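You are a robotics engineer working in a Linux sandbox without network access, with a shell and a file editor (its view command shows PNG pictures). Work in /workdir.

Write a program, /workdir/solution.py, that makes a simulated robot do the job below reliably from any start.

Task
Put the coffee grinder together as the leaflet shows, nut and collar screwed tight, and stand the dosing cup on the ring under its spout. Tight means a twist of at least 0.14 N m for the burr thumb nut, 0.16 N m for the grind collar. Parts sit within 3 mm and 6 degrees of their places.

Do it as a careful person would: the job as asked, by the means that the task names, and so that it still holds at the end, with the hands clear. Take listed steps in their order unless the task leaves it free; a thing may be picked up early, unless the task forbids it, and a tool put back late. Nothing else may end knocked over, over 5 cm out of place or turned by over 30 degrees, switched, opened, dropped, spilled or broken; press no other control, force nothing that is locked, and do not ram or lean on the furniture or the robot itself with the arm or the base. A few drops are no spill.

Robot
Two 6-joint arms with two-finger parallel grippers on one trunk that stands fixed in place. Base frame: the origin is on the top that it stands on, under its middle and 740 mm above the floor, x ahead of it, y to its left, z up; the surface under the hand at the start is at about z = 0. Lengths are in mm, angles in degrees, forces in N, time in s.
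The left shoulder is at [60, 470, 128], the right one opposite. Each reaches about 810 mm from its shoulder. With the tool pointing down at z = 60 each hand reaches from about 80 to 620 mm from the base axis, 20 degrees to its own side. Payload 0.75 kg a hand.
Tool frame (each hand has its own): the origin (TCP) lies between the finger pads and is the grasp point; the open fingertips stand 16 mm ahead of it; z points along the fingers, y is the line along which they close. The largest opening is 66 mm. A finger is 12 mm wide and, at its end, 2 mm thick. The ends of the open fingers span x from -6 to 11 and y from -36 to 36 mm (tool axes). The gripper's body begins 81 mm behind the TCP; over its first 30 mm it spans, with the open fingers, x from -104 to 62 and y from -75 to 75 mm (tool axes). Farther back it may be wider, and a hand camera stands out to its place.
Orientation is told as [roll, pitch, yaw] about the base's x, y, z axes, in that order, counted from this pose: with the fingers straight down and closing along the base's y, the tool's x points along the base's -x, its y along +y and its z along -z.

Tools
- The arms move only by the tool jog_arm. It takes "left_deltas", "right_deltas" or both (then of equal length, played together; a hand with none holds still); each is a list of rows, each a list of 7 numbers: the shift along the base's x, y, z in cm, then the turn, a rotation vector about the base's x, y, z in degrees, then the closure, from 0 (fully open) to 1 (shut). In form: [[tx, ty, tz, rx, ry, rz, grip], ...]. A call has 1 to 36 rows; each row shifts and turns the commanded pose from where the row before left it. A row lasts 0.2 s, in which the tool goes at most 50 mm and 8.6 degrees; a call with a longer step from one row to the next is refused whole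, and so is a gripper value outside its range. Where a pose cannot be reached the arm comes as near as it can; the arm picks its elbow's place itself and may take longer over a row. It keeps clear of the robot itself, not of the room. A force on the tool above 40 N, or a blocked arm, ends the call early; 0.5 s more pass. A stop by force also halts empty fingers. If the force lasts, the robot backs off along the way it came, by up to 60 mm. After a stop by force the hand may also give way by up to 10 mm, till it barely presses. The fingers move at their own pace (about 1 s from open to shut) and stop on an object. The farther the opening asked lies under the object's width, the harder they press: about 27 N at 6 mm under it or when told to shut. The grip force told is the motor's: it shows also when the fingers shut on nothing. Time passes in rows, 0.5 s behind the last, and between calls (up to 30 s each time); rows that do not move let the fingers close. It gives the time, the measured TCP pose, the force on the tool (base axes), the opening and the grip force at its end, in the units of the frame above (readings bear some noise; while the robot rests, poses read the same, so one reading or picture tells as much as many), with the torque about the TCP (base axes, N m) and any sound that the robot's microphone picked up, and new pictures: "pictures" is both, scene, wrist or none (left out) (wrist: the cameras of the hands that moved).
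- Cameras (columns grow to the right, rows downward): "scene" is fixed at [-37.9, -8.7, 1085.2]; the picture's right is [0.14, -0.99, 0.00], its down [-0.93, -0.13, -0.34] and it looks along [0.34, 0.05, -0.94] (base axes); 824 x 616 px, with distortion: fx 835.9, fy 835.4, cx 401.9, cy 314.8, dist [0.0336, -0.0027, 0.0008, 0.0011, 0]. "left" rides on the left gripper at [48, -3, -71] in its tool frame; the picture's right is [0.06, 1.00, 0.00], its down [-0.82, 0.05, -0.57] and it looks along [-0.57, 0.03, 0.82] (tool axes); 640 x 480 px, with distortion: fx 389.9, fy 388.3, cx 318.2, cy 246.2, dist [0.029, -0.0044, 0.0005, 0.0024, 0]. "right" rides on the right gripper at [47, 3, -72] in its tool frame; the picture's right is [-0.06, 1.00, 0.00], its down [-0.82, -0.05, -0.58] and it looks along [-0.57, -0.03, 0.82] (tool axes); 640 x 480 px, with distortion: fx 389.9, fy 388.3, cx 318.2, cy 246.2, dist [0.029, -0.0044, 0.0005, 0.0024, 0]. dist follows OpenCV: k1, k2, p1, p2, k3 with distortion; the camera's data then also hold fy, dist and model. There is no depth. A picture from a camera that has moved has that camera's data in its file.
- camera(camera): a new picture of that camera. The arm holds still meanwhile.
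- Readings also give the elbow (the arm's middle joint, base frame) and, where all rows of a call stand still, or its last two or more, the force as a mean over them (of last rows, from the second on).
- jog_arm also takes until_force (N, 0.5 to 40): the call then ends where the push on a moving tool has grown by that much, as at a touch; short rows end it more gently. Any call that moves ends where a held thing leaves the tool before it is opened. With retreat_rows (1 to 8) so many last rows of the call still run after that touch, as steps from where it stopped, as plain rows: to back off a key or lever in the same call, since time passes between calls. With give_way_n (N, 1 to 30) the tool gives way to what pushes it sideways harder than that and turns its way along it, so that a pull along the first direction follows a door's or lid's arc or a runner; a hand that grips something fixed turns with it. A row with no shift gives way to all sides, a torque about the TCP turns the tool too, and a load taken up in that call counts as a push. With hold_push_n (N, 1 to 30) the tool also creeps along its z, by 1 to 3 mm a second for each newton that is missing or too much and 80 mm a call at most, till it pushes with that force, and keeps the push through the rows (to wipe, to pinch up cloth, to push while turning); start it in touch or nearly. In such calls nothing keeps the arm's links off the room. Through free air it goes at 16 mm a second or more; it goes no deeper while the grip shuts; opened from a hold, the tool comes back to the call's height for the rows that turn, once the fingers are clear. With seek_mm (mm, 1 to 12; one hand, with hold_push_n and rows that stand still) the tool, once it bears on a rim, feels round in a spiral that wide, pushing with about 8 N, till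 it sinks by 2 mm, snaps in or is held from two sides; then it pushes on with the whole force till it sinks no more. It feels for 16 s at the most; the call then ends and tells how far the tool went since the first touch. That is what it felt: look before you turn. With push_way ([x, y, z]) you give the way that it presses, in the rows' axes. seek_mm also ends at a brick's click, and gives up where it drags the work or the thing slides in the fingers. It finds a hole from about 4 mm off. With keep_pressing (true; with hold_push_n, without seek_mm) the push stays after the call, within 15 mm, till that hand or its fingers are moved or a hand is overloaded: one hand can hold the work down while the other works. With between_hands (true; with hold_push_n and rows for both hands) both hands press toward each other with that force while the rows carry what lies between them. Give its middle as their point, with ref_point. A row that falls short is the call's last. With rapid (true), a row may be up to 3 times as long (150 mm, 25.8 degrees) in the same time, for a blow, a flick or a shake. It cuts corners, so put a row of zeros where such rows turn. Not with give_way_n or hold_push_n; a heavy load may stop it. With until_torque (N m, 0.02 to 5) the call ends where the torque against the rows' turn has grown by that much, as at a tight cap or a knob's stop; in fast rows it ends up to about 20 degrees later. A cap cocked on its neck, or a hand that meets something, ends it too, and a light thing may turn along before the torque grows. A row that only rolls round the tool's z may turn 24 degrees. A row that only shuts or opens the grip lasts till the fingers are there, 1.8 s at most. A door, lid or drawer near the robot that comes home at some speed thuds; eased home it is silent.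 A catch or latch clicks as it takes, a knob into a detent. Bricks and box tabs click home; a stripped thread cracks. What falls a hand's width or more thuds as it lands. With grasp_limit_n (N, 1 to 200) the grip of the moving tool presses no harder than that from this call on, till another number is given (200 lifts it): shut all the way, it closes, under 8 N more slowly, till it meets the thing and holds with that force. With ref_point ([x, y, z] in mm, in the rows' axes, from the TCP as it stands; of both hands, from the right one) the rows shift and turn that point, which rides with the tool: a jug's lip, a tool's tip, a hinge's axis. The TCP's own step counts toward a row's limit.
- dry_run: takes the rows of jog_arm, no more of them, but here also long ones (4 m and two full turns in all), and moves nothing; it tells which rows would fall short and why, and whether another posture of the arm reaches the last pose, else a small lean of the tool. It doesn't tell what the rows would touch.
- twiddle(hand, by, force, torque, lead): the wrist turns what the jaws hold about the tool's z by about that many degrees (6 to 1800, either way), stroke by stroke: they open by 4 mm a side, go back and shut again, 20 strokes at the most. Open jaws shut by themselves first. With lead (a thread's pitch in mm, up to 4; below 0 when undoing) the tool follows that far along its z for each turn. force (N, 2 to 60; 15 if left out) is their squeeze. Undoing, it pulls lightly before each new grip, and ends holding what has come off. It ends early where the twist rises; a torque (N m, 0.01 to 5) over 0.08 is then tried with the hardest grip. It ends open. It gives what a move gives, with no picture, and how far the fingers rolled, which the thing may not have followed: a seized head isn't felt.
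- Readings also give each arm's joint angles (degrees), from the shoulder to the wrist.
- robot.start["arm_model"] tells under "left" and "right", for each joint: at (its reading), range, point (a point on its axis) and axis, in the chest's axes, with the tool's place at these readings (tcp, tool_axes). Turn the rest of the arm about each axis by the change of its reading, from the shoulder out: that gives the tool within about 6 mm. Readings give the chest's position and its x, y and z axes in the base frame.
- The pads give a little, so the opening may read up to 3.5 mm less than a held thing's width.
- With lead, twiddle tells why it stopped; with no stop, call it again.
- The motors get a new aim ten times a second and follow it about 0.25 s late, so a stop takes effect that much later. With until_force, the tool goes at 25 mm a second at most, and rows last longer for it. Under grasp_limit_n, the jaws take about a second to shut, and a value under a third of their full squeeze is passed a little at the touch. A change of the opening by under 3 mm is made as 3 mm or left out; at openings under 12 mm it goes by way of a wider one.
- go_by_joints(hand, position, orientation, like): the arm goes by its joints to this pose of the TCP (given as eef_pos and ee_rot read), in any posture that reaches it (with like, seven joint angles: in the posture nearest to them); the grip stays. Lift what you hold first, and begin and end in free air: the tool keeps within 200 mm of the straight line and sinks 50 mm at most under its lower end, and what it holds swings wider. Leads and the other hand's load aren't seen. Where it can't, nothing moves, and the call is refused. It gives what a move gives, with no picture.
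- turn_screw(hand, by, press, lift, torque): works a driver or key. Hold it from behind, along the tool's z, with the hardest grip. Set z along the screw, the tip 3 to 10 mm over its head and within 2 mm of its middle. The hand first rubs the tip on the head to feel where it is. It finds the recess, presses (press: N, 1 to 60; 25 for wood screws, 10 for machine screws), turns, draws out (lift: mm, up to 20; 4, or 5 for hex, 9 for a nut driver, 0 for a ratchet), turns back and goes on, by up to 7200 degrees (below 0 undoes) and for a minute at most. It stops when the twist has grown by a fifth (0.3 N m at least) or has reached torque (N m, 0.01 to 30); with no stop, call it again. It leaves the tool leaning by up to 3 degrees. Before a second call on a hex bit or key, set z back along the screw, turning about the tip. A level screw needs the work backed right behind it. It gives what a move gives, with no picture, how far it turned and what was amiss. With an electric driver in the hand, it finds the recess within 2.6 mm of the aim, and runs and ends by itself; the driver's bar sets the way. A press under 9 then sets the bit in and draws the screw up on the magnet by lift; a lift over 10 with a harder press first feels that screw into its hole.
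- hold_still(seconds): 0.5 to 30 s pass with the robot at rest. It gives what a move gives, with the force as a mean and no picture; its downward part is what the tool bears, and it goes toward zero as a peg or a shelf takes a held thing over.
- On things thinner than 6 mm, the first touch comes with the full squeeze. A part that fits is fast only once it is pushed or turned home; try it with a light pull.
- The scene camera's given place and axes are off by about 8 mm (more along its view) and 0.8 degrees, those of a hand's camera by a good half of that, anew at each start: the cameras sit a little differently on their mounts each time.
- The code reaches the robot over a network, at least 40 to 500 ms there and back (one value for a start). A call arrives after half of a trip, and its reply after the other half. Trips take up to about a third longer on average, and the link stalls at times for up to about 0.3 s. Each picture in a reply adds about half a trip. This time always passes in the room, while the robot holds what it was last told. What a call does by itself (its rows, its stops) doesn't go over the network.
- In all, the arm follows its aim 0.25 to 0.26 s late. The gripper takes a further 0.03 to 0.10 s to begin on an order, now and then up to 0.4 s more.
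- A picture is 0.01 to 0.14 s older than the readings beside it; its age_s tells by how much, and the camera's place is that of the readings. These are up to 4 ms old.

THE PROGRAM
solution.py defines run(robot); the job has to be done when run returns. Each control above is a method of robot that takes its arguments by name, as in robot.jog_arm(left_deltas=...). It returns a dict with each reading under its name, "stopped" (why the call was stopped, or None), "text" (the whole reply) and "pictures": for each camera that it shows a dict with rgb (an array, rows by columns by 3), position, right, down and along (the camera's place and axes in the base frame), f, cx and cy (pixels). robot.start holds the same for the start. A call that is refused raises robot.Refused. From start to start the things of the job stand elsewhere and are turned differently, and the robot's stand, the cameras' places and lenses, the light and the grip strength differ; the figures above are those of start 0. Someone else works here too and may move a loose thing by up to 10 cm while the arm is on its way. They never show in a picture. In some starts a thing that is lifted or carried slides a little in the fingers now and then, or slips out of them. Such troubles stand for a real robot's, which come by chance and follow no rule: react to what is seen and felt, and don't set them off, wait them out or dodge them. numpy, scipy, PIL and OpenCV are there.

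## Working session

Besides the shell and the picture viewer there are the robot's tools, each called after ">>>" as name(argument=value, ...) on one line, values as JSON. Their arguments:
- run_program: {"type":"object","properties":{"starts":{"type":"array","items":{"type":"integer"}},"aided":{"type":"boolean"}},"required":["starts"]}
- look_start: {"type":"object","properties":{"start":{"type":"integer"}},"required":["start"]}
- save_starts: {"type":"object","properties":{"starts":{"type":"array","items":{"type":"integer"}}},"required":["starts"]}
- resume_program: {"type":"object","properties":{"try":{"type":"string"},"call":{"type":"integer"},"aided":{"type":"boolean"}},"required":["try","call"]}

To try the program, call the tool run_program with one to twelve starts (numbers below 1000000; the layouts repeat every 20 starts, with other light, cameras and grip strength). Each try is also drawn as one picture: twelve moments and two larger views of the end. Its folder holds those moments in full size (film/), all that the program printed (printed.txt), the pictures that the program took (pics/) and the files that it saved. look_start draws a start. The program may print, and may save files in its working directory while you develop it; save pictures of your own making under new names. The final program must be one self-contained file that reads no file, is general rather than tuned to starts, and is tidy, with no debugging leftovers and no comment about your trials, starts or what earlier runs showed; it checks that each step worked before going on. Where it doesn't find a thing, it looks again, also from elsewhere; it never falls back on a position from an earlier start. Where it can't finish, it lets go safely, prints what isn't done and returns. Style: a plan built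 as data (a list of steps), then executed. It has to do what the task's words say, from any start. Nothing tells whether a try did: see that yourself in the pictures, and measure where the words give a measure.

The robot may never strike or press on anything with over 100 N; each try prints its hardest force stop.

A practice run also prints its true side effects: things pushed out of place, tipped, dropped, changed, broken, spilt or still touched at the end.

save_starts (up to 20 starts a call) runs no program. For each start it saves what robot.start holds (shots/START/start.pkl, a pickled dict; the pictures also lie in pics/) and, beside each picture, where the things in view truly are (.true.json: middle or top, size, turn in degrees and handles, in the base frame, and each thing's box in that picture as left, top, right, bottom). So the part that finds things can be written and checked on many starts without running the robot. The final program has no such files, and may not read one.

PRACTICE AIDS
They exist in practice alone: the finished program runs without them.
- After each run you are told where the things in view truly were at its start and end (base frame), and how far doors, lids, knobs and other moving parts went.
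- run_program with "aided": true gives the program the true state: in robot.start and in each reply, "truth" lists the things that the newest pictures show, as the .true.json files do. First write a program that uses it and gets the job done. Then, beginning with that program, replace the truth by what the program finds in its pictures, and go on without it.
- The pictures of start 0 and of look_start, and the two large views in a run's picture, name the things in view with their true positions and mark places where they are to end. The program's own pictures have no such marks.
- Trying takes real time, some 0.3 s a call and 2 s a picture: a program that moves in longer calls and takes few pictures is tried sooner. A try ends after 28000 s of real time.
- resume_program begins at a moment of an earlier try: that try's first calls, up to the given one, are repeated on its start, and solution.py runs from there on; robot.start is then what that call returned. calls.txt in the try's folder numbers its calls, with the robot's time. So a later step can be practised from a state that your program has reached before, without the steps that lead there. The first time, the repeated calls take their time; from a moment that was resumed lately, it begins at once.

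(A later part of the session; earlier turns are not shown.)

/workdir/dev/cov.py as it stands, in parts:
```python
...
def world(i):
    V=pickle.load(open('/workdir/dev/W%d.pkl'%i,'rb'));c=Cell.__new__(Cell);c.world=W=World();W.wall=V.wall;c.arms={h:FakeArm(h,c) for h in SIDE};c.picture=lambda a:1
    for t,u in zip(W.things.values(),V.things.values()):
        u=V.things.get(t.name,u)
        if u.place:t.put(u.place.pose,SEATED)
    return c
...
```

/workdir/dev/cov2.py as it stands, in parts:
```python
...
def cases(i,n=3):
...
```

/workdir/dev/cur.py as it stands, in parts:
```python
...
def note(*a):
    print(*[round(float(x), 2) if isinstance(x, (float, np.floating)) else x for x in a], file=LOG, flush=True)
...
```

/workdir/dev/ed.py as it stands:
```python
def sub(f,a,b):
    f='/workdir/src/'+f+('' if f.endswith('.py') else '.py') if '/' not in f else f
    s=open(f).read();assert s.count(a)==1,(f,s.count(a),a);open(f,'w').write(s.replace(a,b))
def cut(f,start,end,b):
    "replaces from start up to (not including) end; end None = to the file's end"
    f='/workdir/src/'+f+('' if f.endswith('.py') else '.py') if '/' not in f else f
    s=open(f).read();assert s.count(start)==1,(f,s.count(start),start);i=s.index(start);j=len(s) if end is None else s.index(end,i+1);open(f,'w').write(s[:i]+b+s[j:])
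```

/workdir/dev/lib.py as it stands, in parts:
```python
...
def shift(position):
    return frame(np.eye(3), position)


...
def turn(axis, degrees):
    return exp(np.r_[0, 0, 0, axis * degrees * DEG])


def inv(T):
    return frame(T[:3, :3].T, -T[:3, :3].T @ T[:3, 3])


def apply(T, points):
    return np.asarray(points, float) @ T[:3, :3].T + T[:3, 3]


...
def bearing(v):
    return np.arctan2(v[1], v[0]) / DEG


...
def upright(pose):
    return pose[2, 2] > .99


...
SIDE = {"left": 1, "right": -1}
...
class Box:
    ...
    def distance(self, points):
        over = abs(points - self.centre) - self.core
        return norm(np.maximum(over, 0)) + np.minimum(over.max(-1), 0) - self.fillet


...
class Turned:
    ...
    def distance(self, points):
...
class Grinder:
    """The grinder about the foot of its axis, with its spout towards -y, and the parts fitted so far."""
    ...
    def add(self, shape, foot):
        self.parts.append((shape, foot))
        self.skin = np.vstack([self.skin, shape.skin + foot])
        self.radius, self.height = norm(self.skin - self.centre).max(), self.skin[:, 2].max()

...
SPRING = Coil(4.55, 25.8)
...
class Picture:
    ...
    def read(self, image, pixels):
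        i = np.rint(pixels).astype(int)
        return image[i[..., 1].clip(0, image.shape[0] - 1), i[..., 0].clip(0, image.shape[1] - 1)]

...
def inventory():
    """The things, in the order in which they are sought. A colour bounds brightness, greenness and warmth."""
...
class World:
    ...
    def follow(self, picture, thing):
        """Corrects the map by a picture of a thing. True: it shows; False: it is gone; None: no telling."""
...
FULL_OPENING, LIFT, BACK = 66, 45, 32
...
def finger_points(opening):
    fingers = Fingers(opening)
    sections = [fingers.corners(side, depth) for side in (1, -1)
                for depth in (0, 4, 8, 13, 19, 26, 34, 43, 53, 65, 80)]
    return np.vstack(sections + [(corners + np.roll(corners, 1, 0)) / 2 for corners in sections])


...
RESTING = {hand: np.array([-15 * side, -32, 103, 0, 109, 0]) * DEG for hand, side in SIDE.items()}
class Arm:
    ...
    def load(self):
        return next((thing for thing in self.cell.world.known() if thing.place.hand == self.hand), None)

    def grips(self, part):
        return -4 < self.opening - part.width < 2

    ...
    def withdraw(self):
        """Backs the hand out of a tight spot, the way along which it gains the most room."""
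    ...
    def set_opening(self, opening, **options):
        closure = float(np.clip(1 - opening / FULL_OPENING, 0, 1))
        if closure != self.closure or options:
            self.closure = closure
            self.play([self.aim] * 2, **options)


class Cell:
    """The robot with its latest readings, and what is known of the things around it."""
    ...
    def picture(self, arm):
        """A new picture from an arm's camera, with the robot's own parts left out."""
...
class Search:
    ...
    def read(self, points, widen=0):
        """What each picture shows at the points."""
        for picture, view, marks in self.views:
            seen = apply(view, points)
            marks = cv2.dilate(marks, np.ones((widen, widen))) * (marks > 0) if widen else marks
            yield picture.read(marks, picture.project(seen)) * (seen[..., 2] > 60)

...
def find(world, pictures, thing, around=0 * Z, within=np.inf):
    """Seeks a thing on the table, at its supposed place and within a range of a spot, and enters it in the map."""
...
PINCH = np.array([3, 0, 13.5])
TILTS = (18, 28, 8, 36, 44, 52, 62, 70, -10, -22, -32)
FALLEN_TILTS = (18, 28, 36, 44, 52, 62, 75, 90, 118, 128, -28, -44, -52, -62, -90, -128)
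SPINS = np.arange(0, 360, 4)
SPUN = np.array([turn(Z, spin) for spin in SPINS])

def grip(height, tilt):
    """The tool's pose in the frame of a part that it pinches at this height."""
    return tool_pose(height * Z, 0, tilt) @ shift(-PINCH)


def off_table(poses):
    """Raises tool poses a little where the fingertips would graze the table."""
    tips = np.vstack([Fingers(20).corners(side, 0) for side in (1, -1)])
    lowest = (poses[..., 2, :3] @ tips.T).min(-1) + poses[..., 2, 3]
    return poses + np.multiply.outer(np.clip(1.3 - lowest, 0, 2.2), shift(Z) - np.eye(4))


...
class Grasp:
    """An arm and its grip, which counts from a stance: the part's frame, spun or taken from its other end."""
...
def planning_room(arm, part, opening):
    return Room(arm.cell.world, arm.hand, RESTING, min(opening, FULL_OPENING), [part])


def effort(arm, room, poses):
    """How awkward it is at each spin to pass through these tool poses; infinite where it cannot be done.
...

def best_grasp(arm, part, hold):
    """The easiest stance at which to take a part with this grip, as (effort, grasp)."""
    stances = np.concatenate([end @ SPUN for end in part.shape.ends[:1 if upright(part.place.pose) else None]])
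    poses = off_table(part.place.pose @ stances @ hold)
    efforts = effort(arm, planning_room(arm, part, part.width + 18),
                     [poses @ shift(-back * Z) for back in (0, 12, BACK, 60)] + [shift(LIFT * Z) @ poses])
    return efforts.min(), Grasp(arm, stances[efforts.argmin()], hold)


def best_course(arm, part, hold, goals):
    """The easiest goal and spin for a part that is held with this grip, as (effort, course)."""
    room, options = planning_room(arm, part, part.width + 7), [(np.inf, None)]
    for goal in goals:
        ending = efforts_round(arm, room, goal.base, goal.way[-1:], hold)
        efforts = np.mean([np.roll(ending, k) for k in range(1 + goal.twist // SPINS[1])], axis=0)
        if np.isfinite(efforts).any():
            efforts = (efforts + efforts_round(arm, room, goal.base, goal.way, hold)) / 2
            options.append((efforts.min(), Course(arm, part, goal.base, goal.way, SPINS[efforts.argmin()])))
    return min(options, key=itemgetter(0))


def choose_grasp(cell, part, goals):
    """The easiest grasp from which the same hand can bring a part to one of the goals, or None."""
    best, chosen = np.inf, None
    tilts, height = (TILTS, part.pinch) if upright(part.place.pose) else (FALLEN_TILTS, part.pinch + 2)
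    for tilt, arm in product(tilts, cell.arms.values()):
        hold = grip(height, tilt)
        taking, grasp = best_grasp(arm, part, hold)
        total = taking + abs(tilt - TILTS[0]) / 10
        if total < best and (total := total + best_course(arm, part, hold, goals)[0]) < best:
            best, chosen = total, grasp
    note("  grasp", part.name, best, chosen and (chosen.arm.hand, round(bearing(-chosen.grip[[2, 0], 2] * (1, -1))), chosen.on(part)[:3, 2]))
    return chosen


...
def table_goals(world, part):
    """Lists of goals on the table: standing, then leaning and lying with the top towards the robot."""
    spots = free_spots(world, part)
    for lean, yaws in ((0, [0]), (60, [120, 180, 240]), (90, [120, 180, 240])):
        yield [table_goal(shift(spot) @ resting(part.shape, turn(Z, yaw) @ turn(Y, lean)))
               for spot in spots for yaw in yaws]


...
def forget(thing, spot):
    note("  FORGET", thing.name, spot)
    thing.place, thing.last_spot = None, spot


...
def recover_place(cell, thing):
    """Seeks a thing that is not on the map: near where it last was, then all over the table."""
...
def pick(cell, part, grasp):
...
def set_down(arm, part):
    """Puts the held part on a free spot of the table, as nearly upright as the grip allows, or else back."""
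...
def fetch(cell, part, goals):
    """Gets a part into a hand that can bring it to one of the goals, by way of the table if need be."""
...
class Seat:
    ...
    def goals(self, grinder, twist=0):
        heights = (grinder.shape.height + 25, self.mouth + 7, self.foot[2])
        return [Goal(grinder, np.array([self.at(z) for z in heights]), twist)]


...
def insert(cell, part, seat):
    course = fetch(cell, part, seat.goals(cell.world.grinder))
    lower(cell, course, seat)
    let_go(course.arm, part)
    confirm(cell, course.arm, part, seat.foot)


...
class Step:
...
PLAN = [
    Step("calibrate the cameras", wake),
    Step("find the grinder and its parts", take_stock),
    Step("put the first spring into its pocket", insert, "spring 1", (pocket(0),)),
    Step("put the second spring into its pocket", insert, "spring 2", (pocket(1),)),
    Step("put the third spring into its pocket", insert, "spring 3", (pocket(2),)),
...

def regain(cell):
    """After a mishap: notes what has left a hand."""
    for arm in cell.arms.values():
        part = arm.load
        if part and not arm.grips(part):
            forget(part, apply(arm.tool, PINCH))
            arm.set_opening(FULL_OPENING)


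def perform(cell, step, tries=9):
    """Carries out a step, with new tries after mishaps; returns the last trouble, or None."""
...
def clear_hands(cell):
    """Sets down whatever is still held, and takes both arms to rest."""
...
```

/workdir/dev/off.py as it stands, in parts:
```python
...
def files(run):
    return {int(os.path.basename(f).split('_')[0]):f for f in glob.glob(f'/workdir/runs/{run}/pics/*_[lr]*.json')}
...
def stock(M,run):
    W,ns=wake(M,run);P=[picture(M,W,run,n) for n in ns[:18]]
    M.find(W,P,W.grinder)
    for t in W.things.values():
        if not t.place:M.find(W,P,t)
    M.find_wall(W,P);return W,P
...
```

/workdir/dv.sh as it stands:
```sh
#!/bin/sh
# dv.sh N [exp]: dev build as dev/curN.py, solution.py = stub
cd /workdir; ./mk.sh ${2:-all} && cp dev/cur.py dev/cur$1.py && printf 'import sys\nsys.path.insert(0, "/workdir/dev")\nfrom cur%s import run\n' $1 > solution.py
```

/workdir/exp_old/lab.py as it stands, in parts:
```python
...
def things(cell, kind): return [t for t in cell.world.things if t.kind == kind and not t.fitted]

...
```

```bash
cd /workdir/dev && cat > c248.py <<'E'
from off import *
import lib as M
from lib import *
M.note=lambda *a:None
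run='052_start248'
W,P=stock(M,run);ns=sorted(files(run))
for n in [n for n in ns if 64<n<82]:W.follow(picture(M,W,run,n),W.grinder)
print('wall',W.wall)
for t in W.things.values():print(t.name,t.place and (t.place.pose[:3,3],round(M.bearing(t.place.pose[:3,0]))))
for n in (1,2,3):del W.things['spring %d'%n]
for k in Grinder.POCKETS:W.grinder.shape.add(SPRING,k+Grinder.POCKET_FLOOR*Z)
p=W.things['cone burr'];last=p.middle;forget(p,last)
print(find(W,[picture(M,W,run,n) for n in (235,237,240,243,245,247)],p,last,180),p.middle,p.place.pose[:3,2])
print(find(W,[picture(M,W,run,n) for n in (251,253,255,259,261,263)],p,p.middle,40),p.middle,p.place.pose[:3,2])
import pickle;W.sights=[];pickle.dump(W,open('W248.pkl','wb'))
class FakeArm(Arm):
    q=property(lambda s:RESTING[s.hand]);opening=66
c=Cell.__new__(Cell);c.world=W;c.arms={h:FakeArm(h,c) for h in SIDE}
pose=p.place.pose;pv=shift(apply(pose,p.pinch*Z))
for a in (0,10,-10,20,-20,40,-40):
    p.place.pose=pv@turn(Z,a)@inv(pv)@pose
    print(a,[(t,h) for t in FALLEN_TILTS for h in SIDE if np.isfinite(best_grasp(c.arms[h],p,grip(p.pinch+2,t))[0])],[bool(choose_grasp(c,p,g)) for g in (PLAN[5].details[0].goals(W.grinder),*table_goals(W,p))])
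E
time python3 c248.py
```

```text
wall 720
grinder (array([301.06, 121.98,   0.37]), -98)
leaflet (array([485.31, 384.7 ,   3.74]), 3)
ring burr (array([208.8 , 334.09,   0.04]), 2)
collar (array([ 330.6 , -178.16,    0.04]), -2)
lid (array([ 187.7 , -187.98,   -0.03]), -2)
spring block (array([360.03, 327.11,   0.69]), 91)
hopper (array([ 469.04, -164.24,    0.01]), -4)
cup (array([329.78, -13.13,  -0.03]), -9)
thumb nut (array([304.46, -83.34,  -0.07]), 4)
cone burr (array([449.22,  40.34,  -0.01]), -23)
spring 1 (array([410.45, 257.05,  -0.21]), -23)
spring 2 (array([235.44, 251.37,  -0.06]), -13)
spring 3 (array([123.41, 154.16,  -0.08]), -9)
True [431.85  37.3   10.44] [ 0.85 -0.5  -0.13]
True [432.55  38.67  11.69] [ 0.84 -0.52 -0.13]
0 [(90, 'right'), (-90, 'right')] [False, False, True, True]
10 [] [False, False, False, False]
-10 [(90, 'right')] [False, False, True, True]
20 [(90, 'left')] [False, False, True, True]
-20 [(52, 'right'), (62, 'right'), (75, 'right'), (90, 'right'), (118, 'left')] [True, True, True, True]
40 [(90, 'left'), (-90, 'left')] [False, False, True, True]
-40 [(75, 'right'), (90, 'right'), (-44, 'right'), (-52, 'right'), (-62, 'right')] [True, True, True, True]
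real	0m38.589s
user	0m43.427s
sys	0m0.336s
```

```bash
cd /workdir && cat exp/topple.py exp/drop.py exp/crowd.py exp/run.py exp/lab.py exp/all.py; sed -n 1,60p exp/rec.py; sed -n 20,50p src/60_planning.py; sed -n 160,280p src/70_skills.py
```

```text
# test harness: each part is let go once, tipped over, just after its first lift
DROPPED=set();_pick=pick
def pick(cell,part,grasp):
    _pick(cell,part,grasp);arm=grasp.arm
    if part.name in DROPPED:return
    DROPPED.add(part.name);dice=np.random.default_rng(int(abs(arm.q[0])*1e4));room=arm.room();low=apply(arm.tool@part.place.pose,part.shape.centre)
    for ang in [*dice.permutation([-65,65]),*dice.permutation([-50,50]),*dice.permutation([-35,35]),0]:
        pose=shift(-15*Z)@shift(low)@turn(arm.tool[:3,1],ang)@shift(-low)@arm.tool
        try:path=arm.line(pose)
        except Trouble:continue
        if comfort(np.array(path)).min()>0 and room.clearance(path).min()>6:break
    arm.move(path,20);arm.set_opening(part.width+8);arm.play([arm.aim]*6);arm.withdraw();arm.set_opening(part.width-6)
    cell.call('camera',camera='scene');T=[(t['centre'],t['tilt']) for t in cell.reply.get('truth') or [] if KIND.get(t['name'])==KD(part) and norm(np.array(t['centre'][:2])-low[:2])<150]
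    note('DROP',part.name,ang,low,T);keep(cell,'d'+part.name.replace(' ',''))
    raise Trouble('dropped')
def go(rec):
    cell=Cell(rec)
    for number,step in enumerate(PLAN):
        trouble=perform(cell,step)
        if trouble:
            print("Not done",step.task,trouble)
            if step.part and 'spring' in step.part:clear_hands(cell);continue
            break
    else:print("done")
    clear_hands(cell)
# test harness: lets each part go once on its way to the grinder
DROPPED=set();DICE=np.random.default_rng(int(time.time()))
_line_up=line_up
def line_up(cell,course,foot):
    arm,part=course.arm,course.part
    if part.name not in DROPPED:
        DROPPED.add(part.name);arm.other.rest();arm.withdraw();arm.anchor()
        path=arm.room().route(arm.q,arm.joints(course.tool(course.way[0])));rows,after=arm.rows(path,45)
        k=int(DICE.uniform(.1,1)*len(rows));rows=rows[:k+2]
        for r in rows[k:]:r[6]=max(0,1-(part.width+5)/66)
        for i in range(0,len(rows),36):cell.call('jog_arm',left_deltas=rows[i:i+36]) if arm.hand=='left' else cell.call('jog_arm',right_deltas=rows[i:i+36])
        arm.aim=after[len(rows)-1];arm.closure=rows[-1][6];arm.play([arm.aim]*8);arm.set_opening(0)
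        cell.call('camera',camera='scene');T=[(t['centre'],t['tilt']) for t in cell.reply.get('truth') or [] if KIND.get(t['name'])==KD(part)]
        note('DROP',part.name,k,len(after),apply(arm.tool,PINCH),T)
        raise Trouble('dropped')
    _line_up(cell,course,foot)
def go(rec):
    execute(Cell(rec))
# test harness: before some steps a later part is stood right beside the step's part, and the map keeps its old place
def crowd(cell,part,other,dice):
    old=other.place;room=planning_room(cell.arms['left'],other,60);goals=[]
    for a in dice.permutation(np.arange(0,360,45)):
        p=part.middle*(1,1,0)+(part.shape.widest+other.shape.widest+5)*turn(Z,a)[:3,0]
        if room.distance(other.shape.skin+p).min()>3:goals.append(table_goal(shift(p)))
    for g in goals:
        if choose_grasp(cell,other,[g]):break
    else:return
    course=fetch(cell,other,[g]);arm=course.arm;high,low,spot=course.way
    arm.travel(arm.joints(course.tool(high)));check_hold(arm,other);course.glide(low,1,1.5);course.press(spot-4*unit(low));let_go(arm,other)
    other.put(shift(other.place.pose[:3,3]*(1,1,0)),spread(3,.2,.2,.01));arm.rest()
    note('DROP crowd',other.name,other.middle,'beside',part.name,part.middle,'old',old.pose[:3,3]);other.place=old;keep(cell,'c'+part.name.replace(' ',''))
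def go(rec):
    cell=Cell(rec);seed=int(abs(cell.arms['left'].q[0])*1e4);dice=np.random.default_rng(seed);T=cell.world.things
    by=dict(zip(['spring 1','spring 3','cone burr','thumb nut','ring burr'],dice.permutation(['cup','hopper','collar','lid']).tolist()+['cup']))
    for number,step in enumerate(PLAN):
        if step.part in by:
            try:crowd(cell,T[step.part],T[by[step.part]],dice)
            except MISHAPS as t:note('TROUBLE in harness',t)
        trouble=perform(cell,step)
        if trouble:print("Not done",step.task,trouble);break
    else:print("done")
    clear_hands(cell)
KIND = {"burr spring": "spring", "cone burr": "cone", "burr thumb nut": "nut", "ring burr": "ring", "grind collar": "collar", "bean hopper": "hopper", "hopper lid": "lid", "dosing cup": "cup"}
def run(robot):
    rec = Recorder(robot)
    try:
        go(rec)
    except Exception:
        note(traceback.format_exc()); print(traceback.format_exc()[-400:])
    finally:
        note("real", time.time() - rec.t0, "calls", rec.n); rec.save()
def KD(th): return 'block' if 'block' in th.name else 'nut' if 'nut' in th.name else th.name.split()[0]
def gpose(t): return shift([*t['centre'][:2], 0]) @ turn(Z, t['yaw']) @ shift([0, 28, 0])
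def truth(cell, thing):
    T = [t for t in cell.reply.get('truth') or [] if KIND.get(t['name']) == KD(thing)]
    if not T or not thing.place: return ''
    c = apply(cell.world.pose(thing.place, cell.joints), thing.shape.centre); t = min(T, key=lambda t: norm(c - t['centre']))
    g = [t for t in cell.reply['truth'] if t['name'] == 'coffee grinder']; G = cell.world.grinder.place
    if g and G and norm(c - G.pose[:3, 3]) < 330:
        return 'T: inG true %s est %s tilt %s yaw %s' % (apply(inv(gpose(g[-1])), t['centre']).round(1), apply(inv(G.pose), c).round(1), t['tilt'], t.get('yaw'))
    return 'T: est-true %s tilt %s yaw %s' % ((c - t['centre']).round(1), t['tilt'], t.get('yaw'))
def keep(cell, name):
    r, cell.robot = cell.robot, None; reply = cell.reply; cell.reply = {**reply, 'pictures': {}}
    pickle.dump(cell, open(name + '.pkl', 'wb')); cell.robot, cell.reply = r, reply; note('KEPT', name, 'call', r.n + getattr(cell, 'n0', 0), 't', cell.reply['t'])
def restore(rec, path, n0=0):
    cell = pickle.load(open('/workdir/runs/' + path + '.pkl', 'rb')); cell.robot = rec; cell.reply = {**cell.reply, **rec.start}; cell.n0 = n0
    return cell
def execute(cell, first=0, last=99):
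    for number, step in list(enumerate(PLAN))[first:last]:
        trouble = perform(cell, step)
        if trouble:
            print("Not done", step.task, trouble); break
        keep(cell, 's%d' % (number + 1))
    else: print("done")
    clear_hands(cell)
def go(rec):
    execute(Cell(rec))
import os
os.environ["OMP_NUM_THREADS"] = "1"
import sys, pickle, time, traceback, os
np.set_printoptions(precision=2, suppress=True, linewidth=200)
cv2.setNumThreads(1)
LOG = open("log.txt", "w")
def note(*a):
    print(*[round(float(x), 2) if isinstance(x, (float, np.floating)) else x for x in a], file=LOG, flush=True)
class Recorder:
    def __init__(s, robot):
        s.robot, s.start, s.Refused, s.t0, s.n, s.file = robot, robot.start, robot.Refused, time.time(), 0, open("log.pkl", "wb")
        pickle.dump(s.start, s.file)
    def __getattr__(s, name):
        def f(**kw):
            t = time.time(); r = getattr(s.robot, name)(**kw); s.n += 1
            q = dict(r); q["pictures"] = {k: dict(v, rgb=None) for k, v in (r.get("pictures") or {}).items()}
            pickle.dump(dict(n=s.n, name=name, kw=kw, r=q, real=time.time() - t), s.file); s.file.flush()
            return r
        return f
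    def save(s): s.file.close()
KIND = {"burr spring": "spring", "cone burr": "cone", "burr thumb nut": "nut", "ring burr": "ring", "grind collar": "collar", "bean hopper": "hopper", "hopper lid": "lid", "dosing cup": "cup"}
    lowest = (poses[..., 2, :3] @ tips.T).min(-1) + poses[..., 2, 3]
    return poses + np.multiply.outer(np.clip(1.3 - lowest, 0, 2.2), shift(Z) - np.eye(4))


@dataclass
class Goal:
    """Where a part may go: a way for its foot in the frame of a base, and a turn to follow there."""
    base: Thing
    way: np.ndarray
    twist: int = 0


@dataclass
class Grasp:
    """An arm and its grip, which counts from a stance: the part's frame, spun or taken from its other end."""
    arm: Arm
    stance: np.ndarray
    grip: np.ndarray

    def on(self, part):
        return off_table(part.place.pose @ self.stance @ self.grip)

    def held(self, part):
        """The part's pose in the tool frame once the pads have centred it and squared it up."""
        pose = inv(self.arm.tool) @ part.place.pose @ self.stance
        pinch = apply(pose, part.pinch * Z) * (1, 0, 1)
        return shift(pinch) @ turn(Y, bearing(pose[[2, 0], 2])) @ shift(-part.pinch * Z)


@dataclass
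class Course:
    return shown


def comes_loose(arm):
    """Pulls lightly upwards, and tells whether the hand gets anywhere."""
    before = arm.tool
    arm.push([arm.joints(shift(10 * Z) @ before)])
    return arm.tool[2, 3] > before[2, 3] + 3.5


def pick(cell, part, grasp):
    arm = grasp.arm
    arm.other.rest()
    arm.set_opening(FULL_OPENING)
    pose, fallen = grasp.on(part), not upright(part.place.pose)
    hover = shift(4 * fallen * Z)
    yaw, tilt = bearing(pose[:3, 1]) - 90, max(np.arcsin(pose[2, 0]) / -DEG, 0)
    side = np.sign((bearing(part.middle - arm.rig.shoulder) - yaw + 180) % 360 - 179.9)
    views = (300, yaw + 30 * side, 0), (190, yaw + 55 * side, tilt), (160, yaw, tilt)
    shown = [scout(cell, arm, part, *each) for each in views]
    there = any(shown[1:]) and shown[-1] is not False
    if there:
        arm.set_opening(part.width + 18)
        arm.approach(grasp.on(part))
        there = cell.look(arm, part) != [False]
    if there:
        arm.glide(hover @ grasp.on(part))
        cell.look(arm, part)
        arm.settle(hover @ grasp.on(part), PINCH, .7, 1)
        if fallen:
            arm.push([arm.joints(grasp.on(part))])
        arm.set_opening(0, grasp_limit_n=part.squeeze)
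        note("  grip", arm.opening, arm.reading("gripper_force"), truth(cell, part))
    if not (there and arm.grips(part)):
        arm.set_opening(part.width + 18)
        arm.withdraw()
        rule_out(part)
        raise Trouble(f"the {part.name} is not where it was")
    part.taken_from = part.place.pose @ grasp.stance
    part.hold(arm.hand, grasp.held(part), .6 + fallen, 1)
    cell.look(arm, part)
    if part.taken_from[2, 3] > 100 and not comes_loose(arm):
        let_go(arm, part)
        raise Trouble(f"the {part.name} is stuck on the grinder")
    arm.rise(LIFT)
    check_hold(arm, part)
    note("  held", arm.opening, truth(cell, part))


def check_hold(arm, part, *others):
    """Feels whether the part is still in the hand, and looks how it sits there."""
    if not arm.grips(part):
        raise Trouble(f"the {part.name} has slipped from the {arm.hand} hand")
    return arm.cell.look(arm, *others, part)


def let_go(arm, part, pressing=True):
    """Stops pressing, opens the fingers, leaving the part where it is, and backs the hand off."""
    pose, part.left_by = arm.tool @ part.place.pose, (arm, arm.q)
    if pressing:
        arm.push([arm.q])
    arm.set_opening(part.width + 7)
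    part.put(pose, SEATED, LOOSE)
    arm.glide(arm.tool @ shift(-BACK * Z))


def set_down(arm, part):
    """Puts the held part on a free spot of the table, as nearly upright as the grip allows, or else back."""
    choices = *table_goals(arm.cell.world, part), [table_goal(part.taken_from)]
    options = (best_course(arm, part, inv(part.place.pose), goals) for goals in choices)
    course = next((course for effort, course in options if np.isfinite(effort)), None)
    if course is None:
        raise Trouble(f"there is no place to set the {part.name} down")
    high, low, spot = course.way
    note("SET DOWN", part.name, course.base.place.pose[:3, 3], course.base.place.pose[:3, 2])
    arm.travel(arm.joints(course.tool(high)))
    check_hold(arm, part)
    course.glide(low, 2, 1.5)
    course.press(spot - 4 * unit(low))
    check_hold(arm, part)
    let_go(arm, part)
    if upright(course.base.place.pose):
        part.put(shift(part.place.pose[:3, 3] * (1, 1, 0)), spread(3, .2, .2, .01))
    else:
        arm.snags.append(arm.q)
        arm.withdraw()
        forget(part, part.middle)


def make_room(cell, part):
    """Sets aside a part that crowds this one. If there is none, this one is likely not where it seemed."""
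    for other in neighbours(cell.world, part, 110):
        grasp = other.width and choose_grasp(cell, other, next(table_goals(cell.world, other)))
        if grasp:
            note("MAKE ROOM", part.name, other.name)
            pick(cell, other, grasp)
            set_down(grasp.arm, other)
            return
    rule_out(part)
    raise Trouble(f"neither hand can take the {part.name}")


def fetch(cell, part, goals):
    """Gets a part into a hand that can bring it to one of the goals, by way of the table if need be."""
    for _ in range(4):
        recover_place(cell, part)
        if not part.place.hand:
            grasps = (choose_grasp(cell, part, some) for some in (goals, *table_goals(cell.world, part)))
            grasp = next(filter(None, grasps), None)
            if grasp is None:
                make_room(cell, part)
                continue
            pick(cell, part, grasp)
        arm = cell.arms[part.place.hand]
        effort, course = best_course(arm, part, inv(part.place.pose), goals)
        if np.isfinite(effort):
            return course
        set_down(arm, part)
    raise Trouble(f"neither hand can bring the {part.name} to its place")
```

```bash
cd /workdir && sed -n 100,140p src/60_planning.py && cat > /tmp/e.py <<'E'
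import sys;sys.path.insert(0,'/workdir/dev')
from ed import *
sub('60_planning','''SPINS = np.arange(0, 360, 4)
''','''SKEWS = (0, 20, -20, 40, -40)
SPINS = np.arange(0, 360, 4)
''')
sub('60_planning','''    """An arm and its grip, which counts from a stance: the part's frame, spun or taken from its other end."""
    arm: Arm
    stance: np.ndarray
    grip: np.ndarray
''','''    """An arm and its grip, which counts from a stance: the part's frame, spun, skewed or taken from its other end."""
    arm: Arm
    stance: np.ndarray
    grip: np.ndarray
    opening: float
''')
cut('60_planning','def best_grasp(','def best_course(','''def best_grasp(arm, part, hold, skew):
    """The easiest stance at which to take a part with this grip, as (effort, grasp).

    A fallen part may be taken askew; the pads then turn it on the table as they close.
    """
    pose, pivot = part.place.pose, shift(apply(hold, PINCH))
    ends = part.shape.ends[:1 if upright(pose) else None]
    stances = np.concatenate([end @ pivot @ turn((pose @ end)[2, :3], skew) @ inv(pivot) @ SPUN for end in ends])
    poses, opening = off_table(pose @ stances @ hold), min(part.width + 18 + abs(skew) / 4, FULL_OPENING)
    efforts = effort(arm, planning_room(arm, part, opening),
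                     [poses @ shift(-back * Z) for back in (0, 12, BACK, 60)] + [shift(LIFT * Z) @ poses])
    grasp = Grasp(arm, stances[efforts.argmin()], hold, opening)
    grazes = skew and part.shape.distance(apply(grasp.stance @ hold, finger_points(opening))).min() < 3
    return np.inf if grazes else efforts.min(), grasp


''')
sub('60_planning','''    tilts, height = (TILTS, part.pinch) if upright(part.place.pose) else (FALLEN_TILTS, part.pinch + 2)
    for tilt, arm in product(tilts, cell.arms.values()):
        hold = grip(height, tilt)
        taking, grasp = best_grasp(arm, part, hold)
        total = taking + abs(tilt - TILTS[0]) / 10
''','''    skews, tilts, higher = ([0], TILTS, 0) if upright(part.place.pose) else (SKEWS, FALLEN_TILTS, 2)
    for skew, tilt, arm in product(skews, tilts, cell.arms.values()):
        hold = grip(part.pinch + higher, tilt)
        taking, grasp = best_grasp(arm, part, hold, skew)
        total = taking + abs(tilt - TILTS[0]) / 10 + abs(skew) / 2
''')
sub('70_skills','''    if there:
        arm.set_opening(part.width + 18)
''','''    if there:
        arm.set_opening(grasp.opening)
''')
sub('70_skills','''        arm.set_opening(part.width + 18)
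        arm.withdraw()
''','''        arm.set_opening(grasp.opening)
        arm.withdraw()
''')
sub('70_skills','''            pick(cell, other, grasp)
            set_down(grasp.arm, other)
            return
''','''            try:
                pick(cell, other, grasp)
                set_down(grasp.arm, other)
            finally:
                regain(cell)
                recover_place(cell, other)
            return
''')
sub('80_plan','''def regain(cell):
    """After a mishap: notes what has left a hand."""
    for arm in cell.arms.values():
        part = arm.load
        if part and not arm.grips(part):
            forget(part, apply(arm.tool, PINCH))
            arm.set_opening(FULL_OPENING)


''','')
sub('70_skills','''def let_go(arm''','''def regain(cell):
    """After a mishap: notes what has left a hand."""
    for arm in cell.arms.values():
        part = arm.load
        if part and not arm.grips(part):
            forget(part, apply(arm.tool, PINCH))
            arm.set_opening(FULL_OPENING)


def let_go(arm''')
E
python3 /tmp/e.py; grep -n "note(" src/60_planning.py; python3 build.py; cp dev/lib.py dev/lib_cov.py
```

```text
    """The efforts of taking a part's foot through points of a base's frame, and of backing off."""
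    poses = [base.place.pose @ shift(foot) @ SPUN @ hold for foot in feet]
    return effort(arm, room, poses + [poses[-1] @ shift(-back * Z) for back in (12, BACK)])


def best_grasp(arm, part, hold):
    """The easiest stance at which to take a part with this grip, as (effort, grasp)."""
    stances = np.concatenate([end @ SPUN for end in part.shape.ends[:1 if upright(part.place.pose) else None]])
    poses = off_table(part.place.pose @ stances @ hold)
    efforts = effort(arm, planning_room(arm, part, part.width + 18),
                     [poses @ shift(-back * Z) for back in (0, 12, BACK, 60)] + [shift(LIFT * Z) @ poses])
    return efforts.min(), Grasp(arm, stances[efforts.argmin()], hold)


def best_course(arm, part, hold, goals):
    """The easiest goal and spin for a part that is held with this grip, as (effort, course)."""
    room, options = planning_room(arm, part, part.width + 7), [(np.inf, None)]
    for goal in goals:
        ending = efforts_round(arm, room, goal.base, goal.way[-1:], hold)
        efforts = np.mean([np.roll(ending, k) for k in range(1 + goal.twist // SPINS[1])], axis=0)
        if np.isfinite(efforts).any():
            efforts = (efforts + efforts_round(arm, room, goal.base, goal.way, hold)) / 2
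            options.append((efforts.min(), Course(arm, part, goal.base, goal.way, SPINS[efforts.argmin()])))
    return min(options, key=itemgetter(0))


def choose_grasp(cell, part, goals):
    """The easiest grasp from which the same hand can bring a part to one of the goals, or None."""
    best, chosen = np.inf, None
    tilts, height = (TILTS, part.pinch) if upright(part.place.pose) else (FALLEN_TILTS, part.pinch + 2)
    for tilt, arm in product(tilts, cell.arms.values()):
        hold = grip(height, tilt)
        taking, grasp = best_grasp(arm, part, hold)
        total = taking + abs(tilt - TILTS[0]) / 10
        if total < best and (total := total + best_course(arm, part, hold, goals)[0]) < best:
            best, chosen = total, grasp
    note("  grasp", part.name, best, chosen and (chosen.arm.hand, round(bearing(-chosen.grip[[2, 0], 2] * (1, -1))), chosen.on(part)[:3, 2]))
    return chosen


def free_spots(world, part):
74:        note("   press", feet[-1], "->", self.foot, self.arm.opening, self.arm.reading("force"))
145:    note("  grasp", part.name, best, chosen and (chosen.arm.hand, round(bearing(-chosen.grip[[2, 0], 2] * (1, -1))), chosen.on(part)[:3, 2]))
```

```bash
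cd /workdir && sed -i 's/chosen and (chosen.arm.hand, round/chosen and (chosen.arm.hand, chosen.opening, round/' src/60_planning.py && python3 - <<'E'
s=open('/workdir/exp/topple.py').read();s=s[:s.index('def go(')]
s+='''ALL=SKEWS;_choose=choose_grasp;FORCED={}
def choose_grasp(cell,part,goals):
    global SKEWS
    SKEWS=FORCED.get(part.name,ALL);g=_choose(cell,part,goals);SKEWS=ALL
    if g and not upright(part.place.pose):note('SKEW',part.name,FORCED.pop(part.name,None),g.opening-part.width-18,'axis z',part.place.pose[2,2])
    return g
def go(rec):
    cell=Cell(rec);T=cell.world.things
    FORCED.update({'spring 1':(40,-40),'spring 2':(20,-20),'spring 3':(40,-40),'cone burr':(40,-40),'thumb nut':(40,-40,20,-20),'lid':(40,-40,20,-20)})
    for step in PLAN[:6]:
        trouble=perform(cell,step)
        if trouble:print("Not done",step.task,trouble);clear_hands(cell)
    def stand(cell,part):
        course=fetch(cell,part,next(table_goals(cell.world,part)));set_down(course.arm,part)
    for name in ('thumb nut','lid'):
        trouble=perform(cell,Step(name,stand,name),5)
        if trouble:print("Not done",name,trouble);clear_hands(cell)
    clear_hands(cell)
'''
open('/workdir/exp/skew.py','w').write(s)
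E
./dv.sh 60 skew; cp dev/lib.py dev/lib_cov.py; cd dev; cat > cov4.py <<'E'
from cov2 import *
R=pickle.load(open('/workdir/dev/cov2.pkl','rb'))
def one(i):
    out=[]
    for (c,st,p),r in zip(cases(i),[r for r in R if r[0]==i]):
        if r[2]!='ok':
            t=time.time();out.append('%s %s %s: %s %.0f s'%(i,p.name,r[2],[(g:=choose_grasp(c,p,s)) and round((g.opening-p.width-18)*4) for s in (goals(c,st,p),*table_goals(c.world,p))],time.time()-t))
    return '\n'.join(out)
if __name__=='__main__':
    from multiprocessing import Pool
    for l in Pool(2).imap(one,sorted({r[0] for r in R})):print(l,flush=True)
    c=world(28);c.world=W=pickle.load(open('W248.pkl','rb'));p=W.things['cone burr'];print([(g:=choose_grasp(c,p,s)) and round((g.opening-p.width-18)*4) for s in (goals(c,PLAN[5],p),*table_goals(c.world,p))])
E
time timeout 570 python3 cov4.py
```

```text
20 spring 2 NO: [20, 20, 20, 20] 26 s
20 spring 3 NO: [20, 20, 20, 20] 23 s
21 spring 3 NO: [None, None, None, None] 25 s
21 spring 3 NO: [40, 40, 40, 40] 30 s
22 spring 1 crowd: [None, None, None, None] 22 s
22 spring 1 crowd: [None, None, 20, 20] 23 s
22 spring 2 NO: [None, None, None, None] 15 s
22 spring 3 NO: [40, None, 40, 40] 16 s
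22 cone burr NO: [None, None, None, None] 10 s
22 cone burr NO: [None, None, None, None] 14 s
23 spring 2 NO: [20, 20, 20, 20] 32 s
23 spring 2 crowd: [None, None, None, None] 26 s

25 spring 1 crowd: [20, None, 20, 20] 15 s
25 lid NO: [None, None, None, None] 11 s
26 spring 1 crowd: [40, 40, 40, 40] 13 s
26 spring 3 NO: [20, 20, 20, 20] 17 s
28 lid crowd: [None, None, None, None] 9 s
[20, None, 20, 20]
real	2m56.192s
user	5m26.720s
sys	0m5.094s
```

```bash
cd /workdir/dev && cat > /tmp/g.py <<'E'
import sys;sys.path.insert(0,'/workdir/dev')
from lib import *
np.set_printoptions(precision=1,suppress=True,linewidth=200)
T={t.name:t for t in inventory()}
print(FALLEN_TILTS)
for n in ('spring 1','cone burr','thumb nut','lid','hopper'):
  p=T[n]
  for skew in (0,20,40,55):
    for extra in (0,1/4):
      o=min(66,p.width+18+skew*extra);pv=shift((p.pinch+2)*Z)
      # the part lies along z with up = -x; tool comes from -x
      print(n,skew,round(o),np.array([p.shape.distance(apply(pv@turn(X,skew)@inv(pv)@grip(p.pinch+2,abs(t)),finger_points(o))).min() for t in FALLEN_TILTS[:10]]))
E
python3 /tmp/g.py
```

```text
(18, 28, 36, 44, 52, 62, 75, 90, 118, 128, -28, -44, -52, -62, -90, -128)
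spring 1 0 28 [9.2 9.2 9.2 9.2 9.2 9.2 9.2 9.4 9.3 9.3]
spring 1 0 28 [9.2 9.2 9.2 9.2 9.2 9.2 9.2 9.4 9.3 9.3]
spring 1 20 28 [7.4 7.  6.8 6.4 6.4 6.2 6.4 6.6 6.2 5.8]
spring 1 20 33 [9.6 9.4 9.  8.8 8.6 8.6 8.8 9.  8.6 8. ]
spring 1 40 28 [4.  3.4 2.8 2.4 2.2 2.  2.4 2.4 1.2 0.2]
spring 1 40 38 [7.6 7.  6.6 6.2 6.  5.8 6.  6.2 4.8 3.4]
spring 1 55 28 [ 1.   0.4 -0.4 -1.  -1.4 -1.6 -1.2 -1.2 -2.6 -3.2]
spring 1 55 41 [4.6 3.8 3.2 2.8 2.4 2.4 2.6 2.6 1.1 0.7]
cone burr 0 36 [9.  9.  9.  9.  9.  9.  9.  9.2 9.  9. ]
cone burr 0 36 [9.  9.  9.  9.  9.  9.  9.  9.2 9.  9. ]
cone burr 20 36 [6.5 6.  5.5 5.2 5.2 4.9 5.2 5.2 3.5 2. ]
cone burr 20 41 [8.4 7.9 7.6 7.3 7.1 7.  7.3 7.3 5.6 4. ]
cone burr 40 36 [ 1.2  0.4  0.  -0.4 -0.7 -0.7 -0.4 -0.6 -3.1 -3.4]
cone burr 40 46 [ 3.8  3.2  2.7  2.2  2.   2.   2.2  2.2 -0.4 -1.6]
cone burr 55 36 [-2.9 -3.4 -3.4 -3.  -2.6 -3.2 -3.6 -3.6 -3.8 -3.6]
cone burr 55 49 [-1.  -1.8 -2.5 -2.9 -3.1 -3.3 -3.1 -3.2 -2.8 -2.2]
thumb nut 0 38 [8.8 8.8 9.  9.  8.8 8.8 9.  9.  9.  9. ]
thumb nut 0 38 [8.8 8.8 9.  9.  8.8 8.8 9.  9.  9.  9. ]
thumb nut 20 38 [6.8 6.5 6.2 6.1 6.2 6.  6.1 6.4 6.6 6.8]
thumb nut 20 43 [9.1 8.9 8.8 8.7 8.5 8.5 8.7 8.9 9.1 9.2]
thumb nut 40 38 [5.1 5.2 5.  5.  5.  5.1 5.  5.3 5.3 5.3]
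thumb nut 40 48 [ 9.9 10.   9.9  9.9  9.9 10.  10.  10.  10.3 10.3]
thumb nut 55 38 [5.6 5.7 5.7 5.7 5.6 5.5 5.6 5.7 5.4 5.4]
thumb nut 55 52 [11.4 11.4 11.4 11.4 11.4 11.4 11.5 11.5 11.6 11.7]
lid 0 36 [ 6.4  5.8  5.4  5.   4.8  4.8  5.   1.8 -3.2 -3.4]
lid 0 36 [ 6.4  5.8  5.4  5.   4.8  4.8  5.   1.8 -3.2 -3.4]
lid 20 36 [-0.2 -0.8 -1.2 -1.4 -1.6 -1.6 -2.2 -4.2 -4.4 -4.4]
lid 20 41 [-1.  -1.6 -2.  -2.2 -2.4 -2.4 -2.6 -4.  -4.4 -4.4]
lid 40 36 [-4.6 -4.6 -4.8 -4.6 -4.4 -4.6 -4.6 -4.6 -4.6 -4.6]
lid 40 46 [-4.8 -4.8 -4.6 -4.4 -4.2 -4.4 -4.6 -4.2 -4.6 -4.6]
lid 55 36 [-4.8 -4.8 -4.4 -4.8 -4.8 -4.8 -4.4 -4.6 -4.8 -4.8]
lid 55 49 [-3.6 -3.6 -3.4 -3.2 -3.2 -3.2 -3.4 -3.8 -3.2 -3.2]
hopper 0 66 [4.2 4.2 4.2 4.2 4.2 4.2 4.2 4.2 4.2 4.2]
hopper 0 66 [4.2 4.2 4.2 4.2 4.2 4.2 4.2 4.2 4.2 4.2]
hopper 20 66 [ 1.   0.6  0.4  0.2  0.2  0.   0.2  0.4 -0.2 -1. ]
hopper 20 66 [ 1.   0.6  0.4  0.2  0.2  0.   0.2  0.4 -0.2 -1. ]
hopper 40 66 [-1.2 -1.2 -1.4 -1.4 -1.4 -1.4 -1.4 -1.  -1.2 -1.2]
hopper 40 66 [-1.2 -1.2 -1.4 -1.4 -1.4 -1.4 -1.4 -1.  -1.2 -1.2]
hopper 55 66 [-1.4 -1.2 -1.4 -1.  -1.  -1.2 -1.2 -1.4 -1.2 -1.2]
hopper 55 66 [-1.4 -1.2 -1.4 -1.  -1.  -1.2 -1.2 -1.4 -1.2 -1.2]
```

```bash
cd /workdir && sed -i 's|abs(skew) / 4, FULL|abs(skew) / 3, FULL|; s|finger_points(opening))).min() < 3|finger_points(opening))).min() < 2|' src/60_planning.py && sed -i "s/for name in ('thumb nut','lid')/for name in ('thumb nut',)/" exp/skew.py && ./dv.sh 60 skew; cp dev/lib.py dev/lib_cov.py; cd dev; sed -i 's/18)\*4/18)*3/g' cov4.py; time timeout 570 python3 cov4.py
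```

```text
20 spring 2 NO: [20, 20, 20, 20] 27 s
20 spring 3 NO: [20, 20, 20, 20] 22 s
21 spring 3 NO: [None, None, None, None] 25 s
21 spring 3 NO: [40, 40, 40, 40] 29 s
22 spring 1 crowd: [None, None, None, None] 22 s
22 spring 1 crowd: [None, None, 20, 20] 24 s
22 spring 2 NO: [None, None, None, None] 15 s
22 spring 3 NO: [40, None, 40, 40] 18 s
22 cone burr NO: [None, None, None, None] 12 s
22 cone burr NO: [None, None, None, None] 16 s
23 spring 2 NO: [20, 20, 20, 20] 32 s
23 spring 2 crowd: [None, None, None, None] 27 s

25 spring 1 crowd: [20, None, 20, 20] 16 s
25 lid NO: [None, None, None, None] 12 s
26 spring 1 crowd: [40, 40, 40, 40] 15 s
26 spring 3 NO: [20, 20, 20, 20] 19 s
28 lid crowd: [None, None, None, None] 10 s
[20, None, 20, 20]
real	3m3.896s
user	5m41.329s
sys	0m5.657s
```

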